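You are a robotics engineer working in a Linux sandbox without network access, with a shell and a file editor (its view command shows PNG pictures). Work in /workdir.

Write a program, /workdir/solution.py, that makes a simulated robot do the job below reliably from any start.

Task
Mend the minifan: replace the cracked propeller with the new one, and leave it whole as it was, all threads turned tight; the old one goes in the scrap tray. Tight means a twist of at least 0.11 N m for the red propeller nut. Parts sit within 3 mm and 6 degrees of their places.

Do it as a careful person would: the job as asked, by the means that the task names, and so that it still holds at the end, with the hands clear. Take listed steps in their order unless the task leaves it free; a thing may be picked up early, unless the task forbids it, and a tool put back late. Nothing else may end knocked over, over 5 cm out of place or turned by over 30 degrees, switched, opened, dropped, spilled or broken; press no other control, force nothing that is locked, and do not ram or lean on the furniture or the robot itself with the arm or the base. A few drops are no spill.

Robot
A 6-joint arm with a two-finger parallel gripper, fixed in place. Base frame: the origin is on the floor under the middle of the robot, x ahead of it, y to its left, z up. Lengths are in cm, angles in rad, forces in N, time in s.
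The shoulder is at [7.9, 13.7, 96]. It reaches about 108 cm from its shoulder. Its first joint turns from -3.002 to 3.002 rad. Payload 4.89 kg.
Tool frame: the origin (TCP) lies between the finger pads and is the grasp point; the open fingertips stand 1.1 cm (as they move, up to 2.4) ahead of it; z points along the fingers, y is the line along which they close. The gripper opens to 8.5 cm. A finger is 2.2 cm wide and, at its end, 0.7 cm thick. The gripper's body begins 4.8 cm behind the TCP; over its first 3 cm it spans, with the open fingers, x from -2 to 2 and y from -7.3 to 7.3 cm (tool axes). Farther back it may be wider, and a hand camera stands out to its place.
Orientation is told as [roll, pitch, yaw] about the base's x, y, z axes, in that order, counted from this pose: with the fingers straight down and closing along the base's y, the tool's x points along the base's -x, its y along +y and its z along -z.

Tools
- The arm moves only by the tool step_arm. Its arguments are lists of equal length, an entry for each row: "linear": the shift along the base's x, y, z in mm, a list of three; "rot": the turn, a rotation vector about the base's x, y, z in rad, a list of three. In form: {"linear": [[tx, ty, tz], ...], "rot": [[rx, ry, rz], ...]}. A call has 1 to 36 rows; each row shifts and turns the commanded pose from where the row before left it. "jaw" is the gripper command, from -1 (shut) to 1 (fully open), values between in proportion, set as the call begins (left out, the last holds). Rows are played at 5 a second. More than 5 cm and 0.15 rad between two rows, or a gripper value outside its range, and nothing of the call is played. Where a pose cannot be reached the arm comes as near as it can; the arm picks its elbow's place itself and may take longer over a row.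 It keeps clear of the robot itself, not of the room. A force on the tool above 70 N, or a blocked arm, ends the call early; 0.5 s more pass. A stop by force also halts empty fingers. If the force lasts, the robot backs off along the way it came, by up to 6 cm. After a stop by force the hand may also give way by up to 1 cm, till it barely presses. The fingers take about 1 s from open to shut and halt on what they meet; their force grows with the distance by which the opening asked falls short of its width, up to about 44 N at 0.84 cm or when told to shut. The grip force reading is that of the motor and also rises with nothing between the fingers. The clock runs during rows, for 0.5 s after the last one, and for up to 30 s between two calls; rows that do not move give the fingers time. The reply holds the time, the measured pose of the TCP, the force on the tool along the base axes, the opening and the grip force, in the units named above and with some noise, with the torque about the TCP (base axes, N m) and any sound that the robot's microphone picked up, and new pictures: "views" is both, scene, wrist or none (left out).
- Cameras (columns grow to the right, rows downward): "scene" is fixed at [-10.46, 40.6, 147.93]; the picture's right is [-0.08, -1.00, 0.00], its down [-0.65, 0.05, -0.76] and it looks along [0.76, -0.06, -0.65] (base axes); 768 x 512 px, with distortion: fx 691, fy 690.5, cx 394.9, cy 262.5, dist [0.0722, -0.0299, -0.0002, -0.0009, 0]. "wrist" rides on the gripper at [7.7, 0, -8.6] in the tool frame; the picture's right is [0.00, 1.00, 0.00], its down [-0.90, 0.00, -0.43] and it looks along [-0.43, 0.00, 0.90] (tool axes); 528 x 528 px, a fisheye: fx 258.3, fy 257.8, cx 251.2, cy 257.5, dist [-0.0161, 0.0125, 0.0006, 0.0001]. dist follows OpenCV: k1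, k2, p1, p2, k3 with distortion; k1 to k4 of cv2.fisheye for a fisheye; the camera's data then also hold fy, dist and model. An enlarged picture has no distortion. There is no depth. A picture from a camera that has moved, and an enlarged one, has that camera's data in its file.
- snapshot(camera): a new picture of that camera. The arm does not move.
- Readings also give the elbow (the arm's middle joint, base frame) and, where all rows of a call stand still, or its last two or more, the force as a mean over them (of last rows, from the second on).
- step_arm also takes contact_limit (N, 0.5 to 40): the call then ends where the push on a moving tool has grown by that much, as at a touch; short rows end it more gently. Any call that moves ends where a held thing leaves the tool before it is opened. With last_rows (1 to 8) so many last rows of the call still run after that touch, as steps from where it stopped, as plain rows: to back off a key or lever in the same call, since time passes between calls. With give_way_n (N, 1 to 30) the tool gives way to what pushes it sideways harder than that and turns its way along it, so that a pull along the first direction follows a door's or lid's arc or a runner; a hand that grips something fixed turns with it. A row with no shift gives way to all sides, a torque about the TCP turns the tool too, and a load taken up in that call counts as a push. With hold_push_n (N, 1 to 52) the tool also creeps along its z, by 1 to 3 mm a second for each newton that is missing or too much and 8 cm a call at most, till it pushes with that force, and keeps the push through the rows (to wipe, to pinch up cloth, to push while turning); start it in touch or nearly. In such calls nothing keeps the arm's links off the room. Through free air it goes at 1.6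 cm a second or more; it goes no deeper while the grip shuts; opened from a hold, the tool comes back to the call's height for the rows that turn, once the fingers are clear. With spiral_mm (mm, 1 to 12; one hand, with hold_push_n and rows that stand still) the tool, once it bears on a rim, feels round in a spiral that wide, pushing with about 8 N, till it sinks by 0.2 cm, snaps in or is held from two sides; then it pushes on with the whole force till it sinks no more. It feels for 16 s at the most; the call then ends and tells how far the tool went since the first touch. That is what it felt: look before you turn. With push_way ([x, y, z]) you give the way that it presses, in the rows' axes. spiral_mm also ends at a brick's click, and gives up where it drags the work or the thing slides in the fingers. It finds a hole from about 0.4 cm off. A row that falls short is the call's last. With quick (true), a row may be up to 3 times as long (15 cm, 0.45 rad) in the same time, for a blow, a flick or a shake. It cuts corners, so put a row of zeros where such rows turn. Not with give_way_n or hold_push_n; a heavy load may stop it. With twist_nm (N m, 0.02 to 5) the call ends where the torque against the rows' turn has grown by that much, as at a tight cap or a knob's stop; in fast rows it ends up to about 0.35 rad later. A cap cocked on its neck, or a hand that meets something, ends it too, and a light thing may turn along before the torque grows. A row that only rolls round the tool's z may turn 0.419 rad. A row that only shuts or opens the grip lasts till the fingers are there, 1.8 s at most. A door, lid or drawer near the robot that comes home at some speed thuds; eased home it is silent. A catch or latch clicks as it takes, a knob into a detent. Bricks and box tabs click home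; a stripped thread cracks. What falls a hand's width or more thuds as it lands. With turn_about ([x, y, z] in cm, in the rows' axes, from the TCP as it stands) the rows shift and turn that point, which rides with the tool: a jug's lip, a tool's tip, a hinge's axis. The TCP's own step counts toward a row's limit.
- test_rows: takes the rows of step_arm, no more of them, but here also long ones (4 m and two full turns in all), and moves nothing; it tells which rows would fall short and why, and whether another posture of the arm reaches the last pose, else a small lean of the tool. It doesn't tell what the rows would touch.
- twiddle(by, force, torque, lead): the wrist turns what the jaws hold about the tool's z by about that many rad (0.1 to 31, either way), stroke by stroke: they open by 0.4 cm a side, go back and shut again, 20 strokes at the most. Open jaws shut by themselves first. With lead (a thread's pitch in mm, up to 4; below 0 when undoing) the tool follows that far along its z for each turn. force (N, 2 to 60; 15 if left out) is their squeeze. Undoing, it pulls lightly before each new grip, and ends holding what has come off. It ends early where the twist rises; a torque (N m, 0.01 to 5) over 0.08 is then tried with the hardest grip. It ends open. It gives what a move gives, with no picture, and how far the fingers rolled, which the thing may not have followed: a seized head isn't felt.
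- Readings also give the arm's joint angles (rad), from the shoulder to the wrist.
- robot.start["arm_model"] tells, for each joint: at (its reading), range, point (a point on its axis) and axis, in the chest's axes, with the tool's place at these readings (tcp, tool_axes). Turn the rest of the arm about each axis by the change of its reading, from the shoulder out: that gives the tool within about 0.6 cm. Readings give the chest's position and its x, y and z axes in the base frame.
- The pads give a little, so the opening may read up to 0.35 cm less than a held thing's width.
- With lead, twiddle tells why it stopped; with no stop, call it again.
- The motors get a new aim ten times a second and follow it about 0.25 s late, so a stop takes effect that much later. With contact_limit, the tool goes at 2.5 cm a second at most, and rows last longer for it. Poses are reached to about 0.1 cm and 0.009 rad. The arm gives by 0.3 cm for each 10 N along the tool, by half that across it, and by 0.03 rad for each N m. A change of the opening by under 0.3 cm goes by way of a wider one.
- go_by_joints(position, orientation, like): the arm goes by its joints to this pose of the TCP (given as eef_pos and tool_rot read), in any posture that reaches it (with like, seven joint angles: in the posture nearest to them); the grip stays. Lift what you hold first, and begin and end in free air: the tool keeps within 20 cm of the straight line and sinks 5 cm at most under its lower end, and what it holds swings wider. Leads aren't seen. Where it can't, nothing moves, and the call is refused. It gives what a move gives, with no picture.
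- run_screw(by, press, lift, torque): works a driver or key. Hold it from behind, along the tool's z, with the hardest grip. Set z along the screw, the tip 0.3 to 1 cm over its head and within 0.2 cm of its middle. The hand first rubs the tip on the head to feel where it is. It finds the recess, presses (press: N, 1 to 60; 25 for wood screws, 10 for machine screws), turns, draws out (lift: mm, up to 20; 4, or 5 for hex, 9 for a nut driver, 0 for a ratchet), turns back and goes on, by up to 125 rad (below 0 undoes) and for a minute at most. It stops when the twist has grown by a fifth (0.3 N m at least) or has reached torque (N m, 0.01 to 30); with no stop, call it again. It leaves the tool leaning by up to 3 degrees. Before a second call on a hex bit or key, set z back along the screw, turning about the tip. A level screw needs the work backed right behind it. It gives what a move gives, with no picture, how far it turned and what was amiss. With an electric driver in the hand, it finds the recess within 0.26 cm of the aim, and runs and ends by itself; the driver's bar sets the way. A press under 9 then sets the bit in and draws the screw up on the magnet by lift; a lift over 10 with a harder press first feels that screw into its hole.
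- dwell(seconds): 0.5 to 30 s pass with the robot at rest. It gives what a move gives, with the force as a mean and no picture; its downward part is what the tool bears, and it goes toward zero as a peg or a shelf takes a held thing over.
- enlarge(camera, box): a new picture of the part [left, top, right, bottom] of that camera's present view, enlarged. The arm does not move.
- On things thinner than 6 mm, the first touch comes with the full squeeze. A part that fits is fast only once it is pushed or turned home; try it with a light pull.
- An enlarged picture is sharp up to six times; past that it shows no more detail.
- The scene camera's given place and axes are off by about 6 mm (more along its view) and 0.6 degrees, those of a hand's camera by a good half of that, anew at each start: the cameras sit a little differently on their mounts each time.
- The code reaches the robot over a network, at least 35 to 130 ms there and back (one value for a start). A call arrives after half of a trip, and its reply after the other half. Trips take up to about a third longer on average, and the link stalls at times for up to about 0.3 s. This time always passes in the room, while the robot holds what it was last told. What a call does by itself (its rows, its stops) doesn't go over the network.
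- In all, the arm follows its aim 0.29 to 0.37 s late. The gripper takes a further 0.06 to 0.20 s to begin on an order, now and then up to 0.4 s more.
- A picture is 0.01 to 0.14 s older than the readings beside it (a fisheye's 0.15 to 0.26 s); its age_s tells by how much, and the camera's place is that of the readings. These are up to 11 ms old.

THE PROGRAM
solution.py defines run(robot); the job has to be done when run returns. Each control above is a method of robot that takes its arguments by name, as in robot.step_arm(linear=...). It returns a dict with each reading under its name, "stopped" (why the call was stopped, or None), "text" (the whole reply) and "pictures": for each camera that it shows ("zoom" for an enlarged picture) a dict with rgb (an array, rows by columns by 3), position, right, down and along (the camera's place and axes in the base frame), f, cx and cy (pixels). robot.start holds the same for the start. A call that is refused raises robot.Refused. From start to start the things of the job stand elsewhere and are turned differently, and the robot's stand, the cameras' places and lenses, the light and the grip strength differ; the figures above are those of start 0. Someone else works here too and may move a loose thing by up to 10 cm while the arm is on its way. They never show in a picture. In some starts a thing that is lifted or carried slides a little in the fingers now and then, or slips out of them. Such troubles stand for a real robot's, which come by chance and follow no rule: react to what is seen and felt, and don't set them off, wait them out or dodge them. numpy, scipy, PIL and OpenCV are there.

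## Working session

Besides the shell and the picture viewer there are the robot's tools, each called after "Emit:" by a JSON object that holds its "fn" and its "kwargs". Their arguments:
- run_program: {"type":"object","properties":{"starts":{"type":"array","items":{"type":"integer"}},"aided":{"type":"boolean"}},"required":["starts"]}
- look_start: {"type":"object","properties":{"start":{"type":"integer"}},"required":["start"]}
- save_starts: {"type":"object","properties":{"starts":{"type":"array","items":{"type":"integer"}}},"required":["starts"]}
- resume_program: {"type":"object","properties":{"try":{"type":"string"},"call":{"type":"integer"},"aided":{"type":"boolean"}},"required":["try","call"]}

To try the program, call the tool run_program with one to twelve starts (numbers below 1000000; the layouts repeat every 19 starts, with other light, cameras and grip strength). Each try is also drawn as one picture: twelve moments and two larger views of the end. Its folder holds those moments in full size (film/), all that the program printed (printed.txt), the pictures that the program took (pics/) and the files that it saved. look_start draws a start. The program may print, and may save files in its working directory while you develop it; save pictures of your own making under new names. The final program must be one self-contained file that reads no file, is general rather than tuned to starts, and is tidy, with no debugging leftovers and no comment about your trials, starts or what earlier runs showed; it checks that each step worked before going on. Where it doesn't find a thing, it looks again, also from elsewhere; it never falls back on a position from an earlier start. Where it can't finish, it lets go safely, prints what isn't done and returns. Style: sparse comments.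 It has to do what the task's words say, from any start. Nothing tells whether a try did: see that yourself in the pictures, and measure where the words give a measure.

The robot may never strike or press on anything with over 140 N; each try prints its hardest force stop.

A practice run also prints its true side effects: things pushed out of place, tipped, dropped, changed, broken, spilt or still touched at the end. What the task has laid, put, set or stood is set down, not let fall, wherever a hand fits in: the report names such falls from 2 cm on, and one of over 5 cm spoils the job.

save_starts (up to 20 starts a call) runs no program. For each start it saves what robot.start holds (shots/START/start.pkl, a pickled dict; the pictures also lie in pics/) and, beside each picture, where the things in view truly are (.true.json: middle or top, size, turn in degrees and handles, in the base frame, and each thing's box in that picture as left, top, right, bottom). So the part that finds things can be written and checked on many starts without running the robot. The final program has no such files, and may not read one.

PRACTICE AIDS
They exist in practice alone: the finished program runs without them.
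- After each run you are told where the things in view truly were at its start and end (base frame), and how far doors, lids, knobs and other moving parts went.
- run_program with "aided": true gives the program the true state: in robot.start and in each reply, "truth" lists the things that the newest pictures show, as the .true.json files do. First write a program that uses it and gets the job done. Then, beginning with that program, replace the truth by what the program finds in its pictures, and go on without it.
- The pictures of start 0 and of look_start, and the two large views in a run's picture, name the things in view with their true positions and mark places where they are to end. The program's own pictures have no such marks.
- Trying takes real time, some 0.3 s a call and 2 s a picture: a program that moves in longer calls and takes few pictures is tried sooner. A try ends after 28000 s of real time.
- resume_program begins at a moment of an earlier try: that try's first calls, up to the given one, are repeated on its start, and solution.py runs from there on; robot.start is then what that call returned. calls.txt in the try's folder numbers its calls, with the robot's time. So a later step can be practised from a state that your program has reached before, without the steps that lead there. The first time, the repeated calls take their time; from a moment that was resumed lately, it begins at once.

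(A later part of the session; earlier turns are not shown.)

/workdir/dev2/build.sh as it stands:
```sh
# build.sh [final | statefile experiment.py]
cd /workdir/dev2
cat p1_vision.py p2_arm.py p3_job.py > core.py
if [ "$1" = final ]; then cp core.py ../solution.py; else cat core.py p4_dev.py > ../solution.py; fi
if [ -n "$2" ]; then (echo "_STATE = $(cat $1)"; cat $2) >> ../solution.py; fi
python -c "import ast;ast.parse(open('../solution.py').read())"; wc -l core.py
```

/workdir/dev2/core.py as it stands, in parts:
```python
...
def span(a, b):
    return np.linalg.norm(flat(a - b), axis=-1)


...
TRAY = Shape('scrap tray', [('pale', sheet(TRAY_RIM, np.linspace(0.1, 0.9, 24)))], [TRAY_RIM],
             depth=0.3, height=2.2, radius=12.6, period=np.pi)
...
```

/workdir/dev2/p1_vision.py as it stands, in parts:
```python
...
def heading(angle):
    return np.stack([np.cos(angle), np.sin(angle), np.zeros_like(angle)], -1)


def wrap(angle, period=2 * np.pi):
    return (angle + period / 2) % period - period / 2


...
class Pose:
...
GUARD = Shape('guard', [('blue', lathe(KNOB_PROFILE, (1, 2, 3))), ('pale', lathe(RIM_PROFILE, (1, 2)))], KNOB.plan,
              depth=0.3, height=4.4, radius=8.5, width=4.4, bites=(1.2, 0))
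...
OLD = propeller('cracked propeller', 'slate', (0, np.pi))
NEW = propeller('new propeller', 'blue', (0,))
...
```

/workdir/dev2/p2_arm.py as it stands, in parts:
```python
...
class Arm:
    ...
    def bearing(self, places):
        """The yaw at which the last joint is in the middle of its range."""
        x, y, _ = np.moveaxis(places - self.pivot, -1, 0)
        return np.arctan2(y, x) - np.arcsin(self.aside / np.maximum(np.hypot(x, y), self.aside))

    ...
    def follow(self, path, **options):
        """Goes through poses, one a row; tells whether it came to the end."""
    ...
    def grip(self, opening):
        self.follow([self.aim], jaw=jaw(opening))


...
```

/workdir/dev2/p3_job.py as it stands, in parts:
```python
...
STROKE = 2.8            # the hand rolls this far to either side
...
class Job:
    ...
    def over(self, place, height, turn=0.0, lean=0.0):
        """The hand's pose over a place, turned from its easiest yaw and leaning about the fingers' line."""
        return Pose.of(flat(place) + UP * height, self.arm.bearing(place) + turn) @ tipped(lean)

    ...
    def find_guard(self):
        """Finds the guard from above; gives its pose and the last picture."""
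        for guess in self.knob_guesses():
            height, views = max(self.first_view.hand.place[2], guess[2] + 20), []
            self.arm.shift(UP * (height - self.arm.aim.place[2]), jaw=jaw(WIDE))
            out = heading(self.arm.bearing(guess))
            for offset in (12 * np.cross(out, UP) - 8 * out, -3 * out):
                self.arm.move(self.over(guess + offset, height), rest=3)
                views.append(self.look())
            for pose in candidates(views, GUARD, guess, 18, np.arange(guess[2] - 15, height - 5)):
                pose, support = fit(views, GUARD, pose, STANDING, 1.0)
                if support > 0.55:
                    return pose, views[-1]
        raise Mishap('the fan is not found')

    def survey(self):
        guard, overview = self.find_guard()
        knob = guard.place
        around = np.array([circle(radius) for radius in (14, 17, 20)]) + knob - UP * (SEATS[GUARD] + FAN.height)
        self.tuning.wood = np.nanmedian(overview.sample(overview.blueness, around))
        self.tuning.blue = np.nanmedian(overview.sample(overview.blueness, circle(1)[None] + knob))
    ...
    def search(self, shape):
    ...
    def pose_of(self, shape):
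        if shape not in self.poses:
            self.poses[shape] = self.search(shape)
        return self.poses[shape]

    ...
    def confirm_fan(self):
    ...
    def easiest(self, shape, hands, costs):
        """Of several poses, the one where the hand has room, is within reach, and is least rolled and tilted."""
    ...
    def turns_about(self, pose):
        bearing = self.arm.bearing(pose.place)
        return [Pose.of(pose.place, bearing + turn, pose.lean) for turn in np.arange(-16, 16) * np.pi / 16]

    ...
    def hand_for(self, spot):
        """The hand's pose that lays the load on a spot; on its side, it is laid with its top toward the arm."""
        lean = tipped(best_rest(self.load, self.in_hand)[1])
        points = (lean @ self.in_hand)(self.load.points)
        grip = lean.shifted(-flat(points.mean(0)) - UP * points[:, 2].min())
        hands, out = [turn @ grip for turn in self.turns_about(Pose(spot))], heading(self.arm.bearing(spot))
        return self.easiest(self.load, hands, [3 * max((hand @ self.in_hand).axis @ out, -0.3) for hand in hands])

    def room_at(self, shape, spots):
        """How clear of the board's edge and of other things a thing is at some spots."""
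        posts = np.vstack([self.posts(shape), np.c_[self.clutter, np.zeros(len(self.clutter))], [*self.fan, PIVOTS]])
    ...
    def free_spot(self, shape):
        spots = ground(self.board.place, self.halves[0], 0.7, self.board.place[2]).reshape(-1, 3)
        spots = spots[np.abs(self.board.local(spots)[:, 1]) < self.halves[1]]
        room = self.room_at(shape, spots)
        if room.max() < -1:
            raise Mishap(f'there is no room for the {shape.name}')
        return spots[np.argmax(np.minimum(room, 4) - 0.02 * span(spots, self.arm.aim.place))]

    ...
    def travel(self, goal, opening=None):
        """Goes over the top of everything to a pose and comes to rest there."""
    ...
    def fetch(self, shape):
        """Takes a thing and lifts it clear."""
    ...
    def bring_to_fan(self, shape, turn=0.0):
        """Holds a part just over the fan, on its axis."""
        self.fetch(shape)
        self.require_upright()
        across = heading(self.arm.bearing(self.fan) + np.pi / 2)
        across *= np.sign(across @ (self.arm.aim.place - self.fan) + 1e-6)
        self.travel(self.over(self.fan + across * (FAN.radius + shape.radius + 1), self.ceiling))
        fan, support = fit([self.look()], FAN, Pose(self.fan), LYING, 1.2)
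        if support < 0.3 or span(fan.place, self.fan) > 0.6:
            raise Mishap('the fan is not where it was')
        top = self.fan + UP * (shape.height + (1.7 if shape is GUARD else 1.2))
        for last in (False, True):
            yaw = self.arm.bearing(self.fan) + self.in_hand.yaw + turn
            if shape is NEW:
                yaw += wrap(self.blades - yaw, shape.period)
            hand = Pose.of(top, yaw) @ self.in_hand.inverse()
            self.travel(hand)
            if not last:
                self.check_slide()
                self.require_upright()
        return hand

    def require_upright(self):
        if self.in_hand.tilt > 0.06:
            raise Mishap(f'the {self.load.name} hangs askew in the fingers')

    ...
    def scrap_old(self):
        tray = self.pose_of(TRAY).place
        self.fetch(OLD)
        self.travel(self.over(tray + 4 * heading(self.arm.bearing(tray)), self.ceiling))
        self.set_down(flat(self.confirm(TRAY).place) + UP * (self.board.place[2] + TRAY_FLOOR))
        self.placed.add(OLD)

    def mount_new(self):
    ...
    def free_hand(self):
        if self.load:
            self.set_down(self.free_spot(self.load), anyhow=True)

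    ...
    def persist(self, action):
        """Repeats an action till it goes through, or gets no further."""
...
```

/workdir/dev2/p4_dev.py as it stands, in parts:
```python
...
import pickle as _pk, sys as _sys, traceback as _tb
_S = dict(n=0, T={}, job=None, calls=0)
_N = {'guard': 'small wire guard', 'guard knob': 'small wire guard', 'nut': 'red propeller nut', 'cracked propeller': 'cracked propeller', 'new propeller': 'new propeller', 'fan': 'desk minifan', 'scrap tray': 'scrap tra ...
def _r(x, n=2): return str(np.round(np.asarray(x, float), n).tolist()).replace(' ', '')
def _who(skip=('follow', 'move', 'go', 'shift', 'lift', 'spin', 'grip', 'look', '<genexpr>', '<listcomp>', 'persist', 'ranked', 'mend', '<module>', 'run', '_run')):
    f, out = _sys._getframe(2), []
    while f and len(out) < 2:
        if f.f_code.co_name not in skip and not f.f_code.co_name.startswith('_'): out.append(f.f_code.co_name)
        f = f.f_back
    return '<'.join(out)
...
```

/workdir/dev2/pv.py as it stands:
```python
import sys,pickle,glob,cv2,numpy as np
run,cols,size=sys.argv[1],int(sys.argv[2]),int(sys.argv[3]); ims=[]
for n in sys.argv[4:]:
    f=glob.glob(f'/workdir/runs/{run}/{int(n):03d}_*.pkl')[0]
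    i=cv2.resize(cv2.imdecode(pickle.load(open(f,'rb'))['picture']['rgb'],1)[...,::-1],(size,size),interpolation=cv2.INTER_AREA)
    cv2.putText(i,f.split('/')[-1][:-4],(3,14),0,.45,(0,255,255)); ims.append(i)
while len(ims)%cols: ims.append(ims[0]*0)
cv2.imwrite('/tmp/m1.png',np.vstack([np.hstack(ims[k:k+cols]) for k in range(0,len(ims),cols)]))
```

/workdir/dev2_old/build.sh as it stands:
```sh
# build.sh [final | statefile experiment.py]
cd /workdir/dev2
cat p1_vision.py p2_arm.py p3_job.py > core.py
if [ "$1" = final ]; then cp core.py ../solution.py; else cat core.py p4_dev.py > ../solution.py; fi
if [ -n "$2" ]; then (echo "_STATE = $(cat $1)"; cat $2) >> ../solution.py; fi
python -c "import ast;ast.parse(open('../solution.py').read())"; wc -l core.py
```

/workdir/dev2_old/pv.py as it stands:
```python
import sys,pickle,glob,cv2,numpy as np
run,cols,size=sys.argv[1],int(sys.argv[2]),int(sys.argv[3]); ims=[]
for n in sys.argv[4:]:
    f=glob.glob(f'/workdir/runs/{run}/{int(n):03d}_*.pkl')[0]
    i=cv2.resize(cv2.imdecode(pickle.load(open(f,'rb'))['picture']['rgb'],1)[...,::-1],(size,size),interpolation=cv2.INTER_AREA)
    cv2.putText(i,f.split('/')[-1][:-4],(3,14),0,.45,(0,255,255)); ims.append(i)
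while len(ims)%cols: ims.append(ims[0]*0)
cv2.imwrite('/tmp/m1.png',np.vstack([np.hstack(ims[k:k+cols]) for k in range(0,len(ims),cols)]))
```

View /workdir/runs/027_start18/film.png

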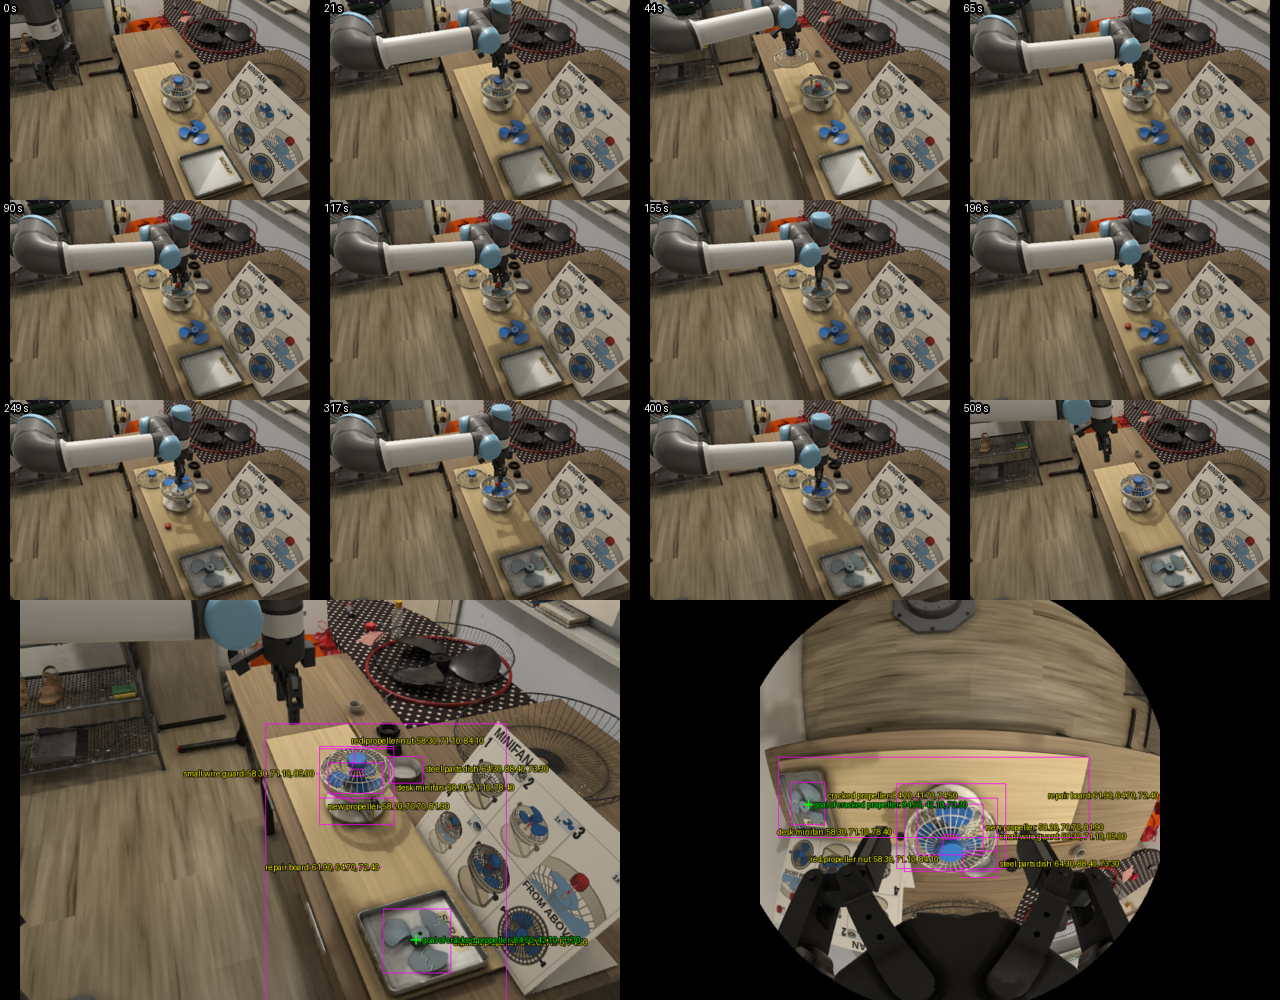

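```bash
cd /workdir/runs; sed -n 138,200p 027_start17/printed.txt | cut -c1-220; echo; sed -n 255,300p 027_start18/printed.txt | cut -c1-220; cd ..; python dev2/pv.py 027_start18 3 420 3 9 11 39 41 44
```

```text
 212.4 release<set_down n4  [84.62,42.1,80.21] y0.34 e[0.07,0.0,-0.11] F[0.2,-0.2,-0.1] T0.01 w4.97  
  PIC 20 confirm<set_down
    fit confirm<set_down cracked propeller [84.51,42.04,75.74] moved [0.04,-0.06,0.0] tilt 0.1 q 0.92 
 213.8 travel<confirm_fan n3  [84.42,42.19,91.29] y0.34 e[-0.15,0.09,-0.04] F[0.1,0.3,-0.5] T0.04 w4.97  
 216.8 travel<confirm_fan n12 j [58.53,71.05,91.51] y0.78 e[0.16,-0.04,0.18] F[0.6,0.5,0.0] T0.00 w8.50  
  PIC 21 confirm_fan
    fit confirm_fan fan [58.2,71.04,84.03] moved [-0.17,-0.05,-0.0] tilt 0.0 q 0.92 
STATE 126 mount_new
 219.7 travel<grasp n6 j [72.99,56.42,91.58] y0.55 e[0.02,-0.03,0.25] F[-0.4,-0.2,-0.1] T0.01 w5.04  
 225.6 travel<grasp n6 cj [72.91,56.54,79.76] y0.55 e[-0.06,0.09,-0.09] F[-0.2,-0.1,0.4] T-0.01 w5.04  
  PIC 22 confirm<grasp
    fit confirm<grasp new propeller [72.87,56.55,75.33] moved [-0.1,0.1,0.0] tilt 0.0 q 0.94 
 226.6 grasp<fetch n1  [72.82,56.51,78.97] y0.55 e[-0.05,-0.04,-0.08] F[-0.2,0.6,-0.3] T0.02 w5.04  
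 228.3 grasp<fetch n5 c [72.74,56.48,76.83] y0.55 e[-0.13,-0.07,-0.02] F[-0.2,-0.7,-0.4] T0.01 w5.04  
 229.7 grasp<fetch n1 j [72.74,56.49,76.84] y0.55 e[-0.11,-0.05,-0.01] F[0.6,-0.3,0.5] T0.00 w3.28  
 231.4 fetch<bring_to_fan n5  [72.64,56.48,91.31] y0.55 e[-0.2,-0.05,-0.02] F[-0.4,-0.6,0.8] T-0.02 w0.02  
Trying again: the new propeller slipped out of the fingers.
STATE 133 mend
 232.2 sweep<search n2  [72.63,56.44,91.26] y0.55 e[-0.19,-0.09,-8.77] F[0.2,0.1,-0.1] T-0.03 w0.02 row 1: the held thing left th 
Trying again: the arm was stopped on its way.
STATE 134 mend
 233.2 sweep<search n2  [72.6,56.64,100.1] y0.55 e[-0.03,0.2,0.07] F[0.8,0.1,-0.9] T0.02 w0.02  
 234.9 travel<sweep n5 j [65.16,57.62,100.12] y0.60 e[-0.13,0.16,0.09] F[-1.3,-0.2,0.6] T0.00 w8.52  
  PIC 23 sweep<search
 237.2 travel<sweep n7 j [76.61,46.03,100.07] y0.43 e[0.04,-0.37,0.04] F[0.2,-0.7,1.0] T0.02 w8.52  
  PIC 24 sweep<search
    fit spot_on_board<search fan [58.2,71.11,84.03] moved [0.06,-0.12,0.0] tilt 0.0 q 0.77 
    ANY search<pose_of new propeller [73.08,56.44,75.32] from [73.1,56.9,74.3] axis [0.03,0.0,1.0] tilt 1.5 q 0.99 
    ANY search<pose_of new propeller [106.83,48.5,75.56] from [105.6,48.5,74.3] axis [-0.27,-0.76,0.59] tilt 53.6 q 0.55 
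    ANY search<pose_of new propeller [73.08,56.44,75.37] from [71.6,55.2,78.9] axis [0.03,0.01,1.0] tilt 1.6 q 0.99 
    ANY search<pose_of new propeller [73.08,56.42,75.4] from [73.6,55.4,81.9] axis [0.03,0.01,1.0] tilt 1.8 q 0.98 
 248.2 travel<close_views n8  [73.12,56.46,91.33] y-0.15 e[0.04,0.02,-0.0] F[-0.5,0.2,0.2] T-0.04 w8.52  
  PIC 25 close_views<inspect
 251.8 travel<close_views n14  [73.19,56.43,91.43] y1.24 e[0.11,-0.01,0.1] F[-0.4,-0.5,-0.4] T-0.01 w8.52  
  PIC 26 close_views<inspect
    ANY inspect<search new propeller [73.03,56.53,75.46] from [73.1,56.4,75.3] axis [0.01,0.0,1.0] tilt 0.6 q 0.99 
    fit inspect<search new propeller [73.01,56.52,75.45] moved [-0.01,-0.0,-0.02] tilt 0.0 q 0.99 
 254.2 travel<confirm_fan n8 j [58.34,71.17,91.45] y0.78 e[0.14,0.13,0.12] F[0.0,-1.0,-0.5] T0.00 w8.52  
  PIC 27 confirm_fan
    fit confirm_fan fan [58.23,71.01,84.03] moved [0.03,-0.03,-0.0] tilt 0.0 q 0.93 
STATE 145 mount_new
 256.9 travel<grasp n6 j [72.94,56.47,91.31] y0.55 e[-0.07,-0.05,-0.02] F[-0.6,-0.5,-0.9] T-0.01 w5.00  
 262.7 travel<grasp n6 cj [72.89,56.49,80.01] y0.55 e[-0.12,-0.03,0.04] F[-0.5,-0.1,0.2] T-0.03 w5.00  
  PIC 28 confirm<grasp
    fit confirm<grasp new propeller [72.98,56.53,75.45] moved [-0.03,0.01,-0.0] tilt 0.0 q 0.96 
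 263.8 grasp<fetch n1  [72.93,56.48,79.12] y0.55 e[-0.05,-0.05,-0.05] F[-0.9,-0.4,-0.2] T0.07 w5.00  
 265.4 grasp<fetch n5 c [73.01,56.48,77.01] y0.55 e[0.03,-0.05,0.04] F[0.1,0.3,-0.5] T0.00 w5.00  
 266.9 grasp<fetch n1 j [73.02,56.48,77.03] y0.55 e[0.04,-0.04,0.06] F[-0.7,0.1,0.5] T0.04 w3.25  
 268.6 fetch<bring_to_fan n5  [72.89,56.37,91.25] y0.55 e[-0.1,-0.15,-0.08] F[0.6,0.4,-0.3] T-0.01 w3.25  
 270.2 travel<bring_to_fan n5  [69.65,59.53,91.43] y0.60 e[0.0,-0.04,0.1] F[-1.5,0.1,0.7] T0.02 w3.25  
  PIC 29 bring_to_fan<mount_new
    fit bring_to_fan<mount_new fan [58.16,71.17,84.03] moved [-0.04,0.13,0.0] tilt 0.0 q 0.70 
 272.1 travel<bring_to_fan n5  [58.36,71.06,91.28] y0.47 e[0.15,0.01,-0.05] F[0.7,0.2,-0.3] T0.05 w3.25  
 274.2 travel<bring_to_fan n4 c [58.28,71.05,89.19] y0.47 e[0.07,0.0,-0.03] F[0.1,0.4,-1.2] T0.01 w3.25  
  PIC 30 check_slide<bring_to_fan
    SLIDE new propeller [-0.0,0.0,-1.58] tilt 0.3 was [-0.0,0.0,-1.58] true None None
 275.9 travel<bring_to_fan n4 c [58.28,71.05,89.18] y0.47 e[0.07,0.0,-0.04] F[0.3,-0.2,-0.4] T-0.01 w3.25  
 280.1 lower<mount_new n18 c [58.21,71.05,84.83] y0.47 e[-0.0,0.0,0.91] F[0.6,0.9,0.3] T-0.01 w3.25 row 18: the force on the tool 
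 281.4 release<mount_new n1 j [58.21,71.05,84.83] y0.47 e[-0.0,0.0,0.0] F[0.7,0.6,0.3] T0.01 w5.00  
 282.9 release<mount_new n4  [58.26,71.1,87.95] y0.47 e[0.05,0.04,0.12] F[-0.9,-0.6,-0.6] T-0.01 w5.00  
 284.7 travel<close_views n6  [58.23,71.0,91.29] y0.08 e[0.03,-0.04,-0.04] F[0.5,-0.4,-0.1] T0.01 w5.00  
  PIC 31 close_views<inspect
 288.3 travel<close_views n14  [58.21,71.0,91.29] y1.48 e[0.01,-0.04,-0.04] F[0.6,-0.1,0.6] T-0.03 w5.00  

 429.1 travel<confirm_fan n9 j [58.32,71.1,91.33] y0.79 e[0.06,0.07,0.01] F[-0.7,0.2,0.5] T-0.02 w8.53  
  PIC 35 confirm_fan<confirm_seated
    fit confirm_fan<confirm_seated fan [58.23,70.99,84.02] moved [-0.03,-0.04,0.0] tilt 0.0 q 0.94 
STATE 223 mount_guard
 432.1 travel<grasp n7 j [38.33,81.81,91.28] y1.04 e[0.05,0.08,-0.04] F[-0.7,-0.1,0.3] T-0.01 w6.02  
 437.4 travel<grasp n6 cj [38.23,81.71,81.35] y1.04 e[-0.05,-0.02,0.02] F[0.4,-0.4,0.7] T-0.04 w6.02  
  PIC 36 confirm<grasp
    fit confirm<grasp guard [38.76,81.43,77.32] moved [0.5,-0.31,0.0] tilt 0.2 q 0.06 
Trying again: the guard is not where it was.
STATE 226 mend
STATE 226 mount_guard
 439.4 sweep<search n5  [38.38,81.23,100.21] y1.04 e[0.25,-0.13,0.19] F[0.2,0.1,0.5] T0.01 w6.02  
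 441.1 travel<sweep n5 j [42.84,79.19,100.21] y0.98 e[0.16,-0.2,0.19] F[0.2,0.2,-0.4] T-0.01 w8.55  
  PIC 37 sweep<search
 443.4 travel<sweep n7 j [54.09,68.31,99.83] y0.80 e[0.2,0.08,-0.19] F[-0.2,-0.2,0.1] T-0.02 w8.55  
  PIC 38 sweep<search
    fit spot_on_board<search fan [58.28,71.06,84.02] moved [-0.0,-0.17,0.0] tilt 0.0 q 0.90 
    ANY search<pose_of guard [44.87,83.26,77.41] from [45.0,83.8,76.3] axis [-0.0,-0.01,1.0] tilt 0.5 q 0.98 
    ANY search<pose_of guard [58.56,75.58,81.61] from [60.0,76.1,79.3] axis [-0.2,0.16,0.97] tilt 14.6 q 0.39 
    ANY search<pose_of guard [53.7,69.29,81.18] from [55.1,69.5,79.3] axis [-0.71,-0.41,0.57] tilt 55.2 q 0.39 
    ANY search<pose_of guard [58.01,75.51,82.23] from [58.1,75.4,82.4] axis [-0.23,0.2,0.95] tilt 17.7 q 0.41 
    ANY search<pose_of guard [61.58,67.74,82.26] from [61.1,68.4,82.4] axis [0.12,-0.53,0.84] tilt 33.2 q 0.53 
 457.6 travel<close_views n8  [44.06,81.67,91.15] y0.29 e[-0.04,0.04,-0.17] F[0.0,0.3,0.2] T-0.05 w8.55  
  PIC 39 close_views<inspect
 461.3 travel<close_views n14  [44.05,81.71,91.3] y1.69 e[-0.05,0.08,-0.02] F[0.5,0.4,0.8] T0.00 w8.55  
  PIC 40 close_views<inspect
    ANY inspect<search guard [44.85,83.37,77.27] from [44.9,83.3,77.4] axis [-0.0,-0.01,1.0] tilt 0.5 q 0.94 
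    fit inspect<search guard [44.86,83.4,77.28] moved [0.01,0.03,0.01] tilt 0.0 q 0.93 
 463.7 travel<grasp n4 j [44.05,81.7,91.29] y1.38 e[-0.01,0.02,-0.03] F[0.2,0.2,0.2] T-0.02 w6.02  
 469.2 travel<grasp n6 cj [44.8,83.37,81.35] y1.38 e[-0.02,0.06,0.07] F[0.1,-0.5,0.2] T-0.02 w5.99  
  PIC 41 confirm<grasp
    fit confirm<grasp guard [44.87,83.33,77.28] moved [0.01,-0.07,0.0] tilt 0.0 q 0.94 
 470.3 grasp<fetch n1  [44.86,83.46,80.5] y1.38 e[-0.01,0.13,0.02] F[0.7,-0.1,-0.1] T0.01 w6.06  
 472.0 grasp<fetch n5 c [44.95,83.33,78.33] y1.38 e[0.08,0.0,0.05] F[1.2,-0.5,0.2] T-0.02 w6.06  
 474.2 grasp<fetch n1 j [44.95,83.33,78.34] y1.38 e[0.07,0.0,0.05] F[-0.7,-0.9,0.4] T0.06 w4.40  
 475.2 fetch<bring_to_fan n1  [44.85,83.29,78.93] y1.38 e[-0.04,-0.04,0.04] F[0.2,-0.2,-0.7] T-0.02 w4.40  
 476.5 fetch<bring_to_fan n3  [43.27,84.06,80.69] y1.38 e[-0.06,-0.05,-0.04] F[-1.1,0.0,-0.7] T-0.01 w4.40  
 478.3 fetch<bring_to_fan n4  [42.36,82.39,91.33] y1.38 e[-0.19,0.02,-0.07] F[0.1,0.2,-0.4] T0.02 w4.40  
 480.3 travel<bring_to_fan n6  [44.44,81.46,91.31] y0.99 e[-0.05,-0.06,-0.09] F[-0.6,0.3,-0.9] T0.00 w4.40  
  PIC 42 bring_to_fan<mount_guard
    fit bring_to_fan<mount_guard fan [58.22,71.09,84.02] moved [-0.04,0.06,0.0] tilt 0.0 q 0.70 
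 482.6 travel<bring_to_fan n7  [58.36,71.09,91.14] y0.78 e[0.09,0.05,-0.04] F[-1.4,-0.9,0.3] T0.01 w4.40  
  PIC 43 check_slide<bring_to_fan
    SLIDE guard [-0.02,0.0,-1.06] tilt 0.1 was [-0.02,0.0,-1.06] true None None
 484.6 travel<bring_to_fan n4  [58.36,71.09,91.14] y0.78 e[0.09,0.05,-0.04] F[0.3,0.1,-0.7] T-0.01 w4.40  
 490.4 lower<mount_guard n24 c [58.29,71.06,88.24] y0.78 e[0.02,0.02,0.56] F[-0.6,-0.4,0.1] T0.00 w4.40 row 24: the force on the tool heard: snap
```

View /tmp/m1.png

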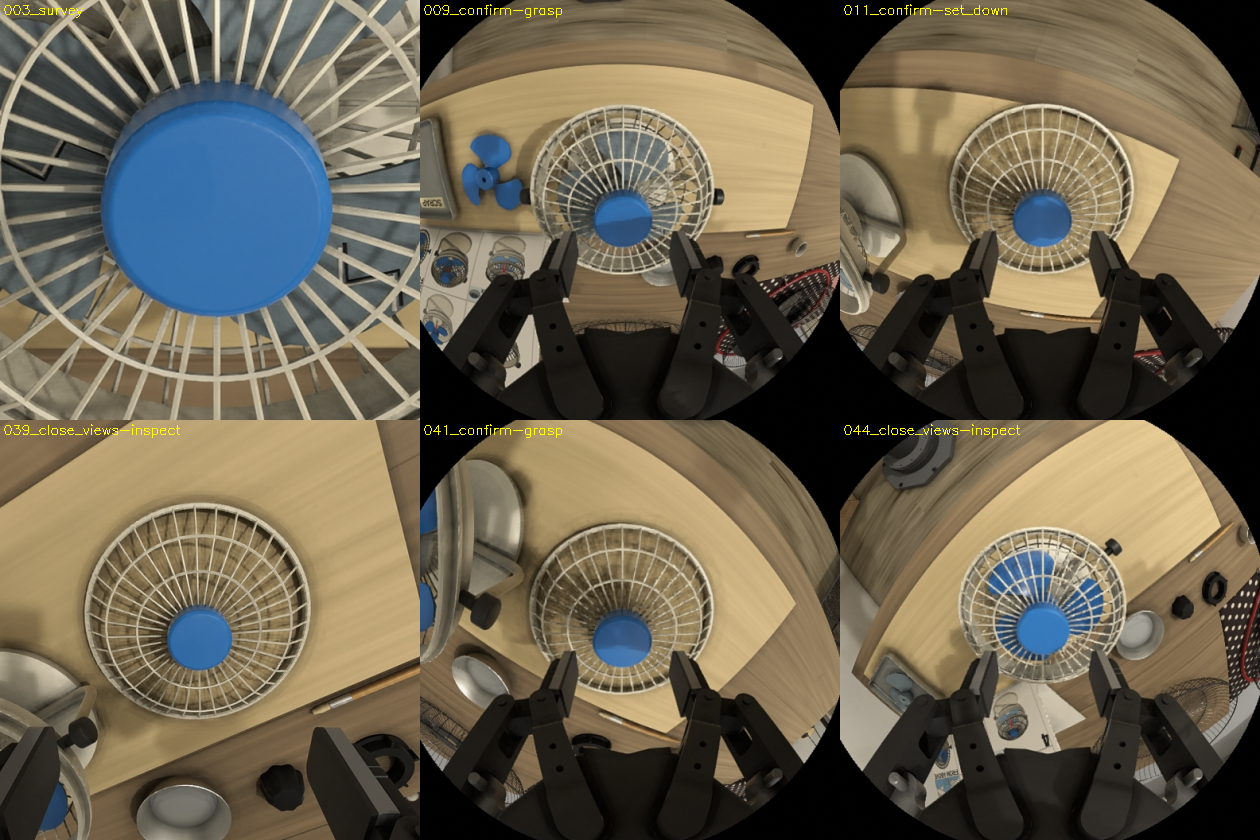

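```bash
cd /workdir/dev2; cp p3_job.py /tmp/p3_before_yaw.py
python - <<'E'
s=open('p3_job.py').read()
old='''        hands, out = [turn @ grip for turn in self.turns_about(Pose(spot))], heading(self.arm.bearing(spot))
        return self.easiest(self.load, hands, [3 * max((hand @ self.in_hand).axis @ out, -0.3) for hand in hands])
'''
new='''        hands, out = [turn @ grip for turn in self.turns_about(Pose(spot))], heading(self.arm.bearing(spot))
        costs = [abs(pose.yaw) if self.load is GUARD else 3 * max(pose.axis @ out, -0.3)
                 for pose in (hand @ self.in_hand for hand in hands)]
        return self.easiest(self.load, hands, costs)
'''
assert old in s; s=s.replace(old,new)
old='''        """The hand's pose that lays the load on a spot; on its side, it is laid with its top toward the arm."""'''
new='''        """The hand's pose that lays the load on a spot: the guard unturned, a nut on its side top toward the arm."""'''
assert old in s; s=s.replace(old,new)
old='''            if shape is NEW:
                yaw += wrap(self.blades - yaw, shape.period)
'''
new='''            if shape is NEW:
                yaw += wrap(self.blades - yaw, shape.period)
            elif shape is GUARD:
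                yaw -= np.clip(wrap(yaw), -STROKE, STROKE)
'''
assert old in s; s=s.replace(old,new)
open('p3_job.py','w').write(s)
d=open('p4_dev.py').read()
d=d.replace("_S = dict(n=0, T={}, job=None, calls=0)\n","""_S = dict(n=0, T={}, job=None, calls=0)
_print = print
def print(*a):
    t = ' '.join(str(x) for x in a)
    with open('log.txt', 'a') as f: f.write(t + '\\n')
    if t.startswith(('Trying', 'Not done', 'The minifan', '##', 'Traceback')): _print(t)
""")
open('p4_dev.py','w').write(d)
E
awk 'length>120' p1_vision.py p2_arm.py p3_job.py
cat > x7.py <<'E'

def _truth(job, shape, tag):
    t = job.robot.snapshot(camera='wrist').get('truth', []) 
    if not any(x['name'] == _N[shape.name] for x in t): t = job.robot.snapshot(camera='scene').get('truth', [])
    U, V = np.array([1, -1, 0]) / 2 ** .5, np.array([1, 1, 0]) / 2 ** .5
    print('##', tag, [(x['name'], 'uv', _r([(x['centre'] - job.fan) @ U, (x['centre'] - job.fan) @ V], 1), x.get('centre')[2], x.get('tilt'), x.get('yaw')) for x in t if x['name'] in (_N[shape.name], 'desk minifan')])
def _fall(job, shape, u, v, height=None, lean=0.0, turn=0.0):
    print('######## FALL', shape.name, u, v, height, lean, turn)
    def get():
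        job.free_hand(); job.fetch(shape); job.require_upright(); return True
    if not job.persist(get): return False
    job.placed.discard(shape)
    U, V = np.array([1, -1, 0]) / 2 ** .5, np.array([1, 1, 0]) / 2 ** .5
    job.travel(job.over(job.fan + u * U + v * V, height or job.ceiling, turn, lean))
    job.arm.grip(shape.width + 1.0); job.arm.follow([job.arm.aim] * 12); job.load = None
    _truth(job, shape, 'landed')
    def back():
        job.free_hand()
        if shape is OLD: job.scrap_old()
        else:
            job.pose_of(NEW); job.confirm_fan(); job.mount_new()
        return True
    ok = job.persist(back)
    _truth(job, shape, 'recovered' if ok else 'FAILED')
    return ok
def _experiment(job):
    global ATTEMPTS
    ATTEMPTS = 5
    for u, v, turn in ((16, 0, 0), (14, 0, 0), (3, 0, 0), (6, 0, 0), (12, 0, 0), (9, 0, 0)):
        if not _fall(job, NEW, u, v, None, 0, turn): break
E
sh build.sh ../runs/016_start6/state_126_mount_new.txt x7.py
```

```text
    return np.vstack([side, side * [1, -1, 1, 1], (0, 0, 9.5, 4.6), (-7.7, 0, 9.5, 3.4), (0, 0, 16, 5), (0, 0, 23, 6.5)])
1241 core.py
```

Emit:
{"fn": "resume_program", "kwargs": {"try": "016_start6", "call": 126, "aided": true}}

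```text
start 6: the program ran to its end; ended at 419 s after 81 calls; force stops 0; side effects: desk prop is still touched; picture: runs/028_start6/film.png
truly, at the start (base frame, cm): new propeller middle [61.9, 38.9, 74.1], turned 155.0 degrees; red propeller nut middle [51.3, 56.9, 84.1], turned -45.0 degrees; small wire guard middle [51.3, 56.9, 85.0], turned -45.0 degrees; cracked propeller middle [51.2, 56.5, 81.9], turned -45.0 degrees; scrap tray top [77.4, 27.9, 73.3], turned -45.0 degrees; desk minifan middle [51.3, 56.9, 78.4], turned -45.0 degrees; repair board middle [54.8, 50.5, 72.4], turned -45.0 degrees
truly, at the end (base frame, cm): new propeller middle [64.4, 44.8, 88.4], turned 80.0 degrees; red propeller nut middle [74.2, 40.9, 73.8], turned -140.0 degrees; small wire guard middle [32.7, 71.0, 75.1], turned -27.0 degrees; cracked propeller middle [77.2, 27.4, 74.5], turned -74.0 degrees; scrap tray top [77.5, 27.8, 73.3], turned -45.0 degrees; repair board middle [54.8, 50.5, 72.4], turned -45.0 degrees; desk minifan middle [51.3, 56.9, 78.4], turned -45.0 degrees; minifan leaflet middle [88.5, 48.2, 85.3], turned -45.0 degrees; scrap tray middle [77.5, 27.8, 74.0], turned -45.0 degrees; right table drawer middle [67.9, 39.9, 61.1], slid to 0.0 (shut 0.0, open 30.0); steel parts dish middle [57.3, 74.2, 73.3], turned -45.0 degrees; spinner nut middle [51.6, 82.7, 73.3], turned -45.0 degrees
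truly, parts that move: left table drawer slides from 0 (shut) to 300 (open) mm: 0 at the start, 0 to 0 on the way, 0 at the end; right table drawer slides from 0 (shut) to 300 (open) mm: 0 at the start, 0 to 0 on the way, 0 at the end
######## FALL new propeller 16 0 None 0 0
## landed [('new propeller', 'uv', '[15.6,0.1]', 74.1, 0, 168.0), ('desk minifan', 'uv', '[0.0,-0.0]', 78.4, 0, -45.0)]
## recovered [('new propeller', 'uv', '[0.2,0.3]', 81.9, 0, 76.0), ('desk minifan', 'uv', '[0.0,-0.0]', 78.4, 0, -45.0)]
######## FALL new propeller 14 0 None 0 0
## landed [('new propeller', 'uv', '[11.2,0.6]', 74.4, 8, 80.0), ('desk minifan', 'uv', '[0.0,-0.0]', 78.4, 0, -45.0)]
Trying again: the new propeller hangs askew in the fingers.
Trying again: there is no room for the new propeller.
Trying again: there is no room for the new propeller.
Trying again: there is no room for the new propeller.
Trying again: there is no room for the new propeller.
## FAILED [('new propeller', 'uv', '[17.7,0.7]', 88.4, 8, 80.0), ('desk minifan', 'uv', '[-0.1,0.0]', 78.4, 0, -45.0)]
```

```bash
cd /workdir/dev2
python - <<'E'
s=open('p3_job.py').read()
old='''            if support > 0.55:
                self.poses[shape] = pose

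    def guesses'''
new='''            if support > 0.55:
                self.note(shape, pose)

    def note(self, shape, pose):
        """Keeps a thing's pose; its place no longer counts as clutter."""
        self.poses[shape] = pose
        self.clutter = self.clutter[span(self.clutter, pose.place) > shape.radius + 1.5]

    def guesses'''
assert old in s; s=s.replace(old,new)
old='''            self.poses[shape] = self.search(shape)
'''
new='''            self.note(shape, self.search(shape))
'''
assert old in s; s=s.replace(old,new)
old='''        if room.max() < -1:'''
new='''        if room.max() < -3:'''
assert old in s; s=s.replace(old,new)
open('p3_job.py','w').write(s)
s=open('p2_arm.py').read()
old='''    return np.vstack([side, side * [1, -1, 1, 1], (0, 0, 9.5, 4.6), (-7.7, 0, 9.5, 3.4), (0, 0, 16, 5), (0, 0, 23, 6.5)])
'''
new='''    body = [(0, 0, 9.5, 4.6), (-7.7, 0, 9.5, 3.4), (0, 0, 16, 5), (0, 0, 23, 6.5)]
    return np.vstack([side, side * [1, -1, 1, 1], body])
'''
assert old in s; s=s.replace(old,new)
open('p2_arm.py','w').write(s)
s=open('x7.py').read()
s=s.replace("    ATTEMPTS = 5\n","    ATTEMPTS = 5\n    print('## clutter', len(job.clutter)); job.note(NEW, job.poses[NEW]); job.note(TRAY, job.poses[TRAY]); print('## clutter', len(job.clutter), _r(job.clutter[:20], 0))\n")
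s=s.replace("((16, 0, 0), (14, 0, 0),","((14, 0, 0),")
open('x7.py','w').write(s)
E
sh build.sh ../runs/016_start6/state_126_mount_new.txt x7.py
```

```text
1247 core.py
```

Emit:
{"fn": "resume_program", "kwargs": {"try": "016_start6", "call": 126, "aided": true}}

```text
start 6: the program ran to its end; ended at 613 s after 190 calls; force stops 0; side effects: none; picture: runs/029_start6/film.png
truly, at the start (base frame, cm): new propeller middle [61.9, 38.9, 74.1], turned 155.0 degrees; red propeller nut middle [51.3, 56.9, 84.1], turned -45.0 degrees; small wire guard middle [51.3, 56.9, 85.0], turned -45.0 degrees; cracked propeller middle [51.2, 56.5, 81.9], turned -45.0 degrees; scrap tray top [77.4, 27.9, 73.3], turned -45.0 degrees; desk minifan middle [51.3, 56.9, 78.4], turned -45.0 degrees; repair board middle [54.8, 50.5, 72.4], turned -45.0 degrees
truly, at the end (base frame, cm): new propeller middle [61.3, 46.5, 74.1], turned 173.0 degrees; red propeller nut middle [74.1, 40.9, 73.8], turned -140.0 degrees; small wire guard middle [32.7, 71.0, 75.1], turned -27.0 degrees; cracked propeller middle [77.2, 27.4, 74.5], turned -74.0 degrees; scrap tray top [77.5, 27.8, 73.3], turned -45.0 degrees; desk minifan middle [51.2, 56.8, 78.4], turned -46.0 degrees; repair board middle [54.8, 50.5, 72.4], turned -45.0 degrees; steel parts dish middle [57.3, 74.2, 73.3], turned -45.0 degrees; spinner nut middle [51.6, 82.7, 73.3], turned -45.0 degrees; left table drawer middle [35.7, 72.1, 61.1], slid to 0.0 (shut 0.0, open 30.0); grease brush middle [37.8, 87.3, 72.4], turned -45.0 degrees; right table drawer middle [67.9, 39.9, 61.1], slid to 0.0 (shut 0.0, open 30.0); guard nut middle [46.7, 90.5, 72.8], turned -45.0 degrees; minifan leaflet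 middle [88.5, 48.2, 85.3], turned -45.0 degrees; scrap tray middle [77.5, 27.8, 74.0], turned -45.0 degrees
truly, parts that move: left table drawer slides from 0 (shut) to 300 (open) mm: 0 at the start, 0 to 0 on the way, 0 at the end; right table drawer slides from 0 (shut) to 300 (open) mm: 0 at the start, 0 to 0 on the way, 0 at the end
## clutter 92
## clutter 0 []
######## FALL new propeller 14 0 None 0 0
## landed [('new propeller', 'uv', '[11.2,-1.0]', 78.8, 55, -166.0), ('desk minifan', 'uv', '[0.0,-0.0]', 78.4, 0, -45.0)]
Trying again: the new propeller hangs askew in the fingers.
## recovered [('new propeller', 'uv', '[0.1,-0.3]', 81.9, 0, -45.0), ('desk minifan', 'uv', '[-0.1,0.0]', 78.4, 0, -46.0)]
######## FALL new propeller 3 0 None 0 0
## landed [('new propeller', 'uv', '[2.6,-0.6]', 82.5, 23, -40.0), ('desk minifan', 'uv', '[-0.1,0.0]', 78.4, 0, -46.0)]
## recovered [('new propeller', 'uv', '[0.2,-0.2]', 81.9, 0, -45.0), ('desk minifan', 'uv', '[-0.1,0.0]', 78.4, 0, -46.0)]
######## FALL new propeller 6 0 None 0 0
## landed [('new propeller', 'uv', '[3.8,0.1]', 82.8, 25, -50.0), ('desk minifan', 'uv', '[-0.1,0.0]', 78.4, 0, -46.0)]
## recovered [('new propeller', 'uv', '[0.2,-0.3]', 81.9, 0, -45.0), ('desk minifan', 'uv', '[-0.1,0.0]', 78.4, 0, -46.0)]
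######## FALL new propeller 12 0 None 0 0
## landed [('new propeller', 'uv', '[14.4,-0.1]', 74.1, 180, 173.0), ('desk minifan', 'uv', '[-0.1,0.0]', 78.4, 0, -46.0)]
Trying again: the new propeller lies so that it cannot be taken.
Trying again: the new propeller lies so that it cannot be taken.
Trying again: the new propeller lies so that it cannot be taken.
Trying again: the new propeller lies so that it cannot be taken.
Trying again: the new propeller lies so that it cannot be taken.
## FAILED [('new propeller', 'uv', '[14.4,-0.1]', 74.1, 180, 173.0), ('desk minifan', 'uv', '[-0.1,0.0]', 78.4, 0, -46.0)]
```

```bash
cd /workdir/dev2; sh build.sh
```

```text
1247 core.py
```

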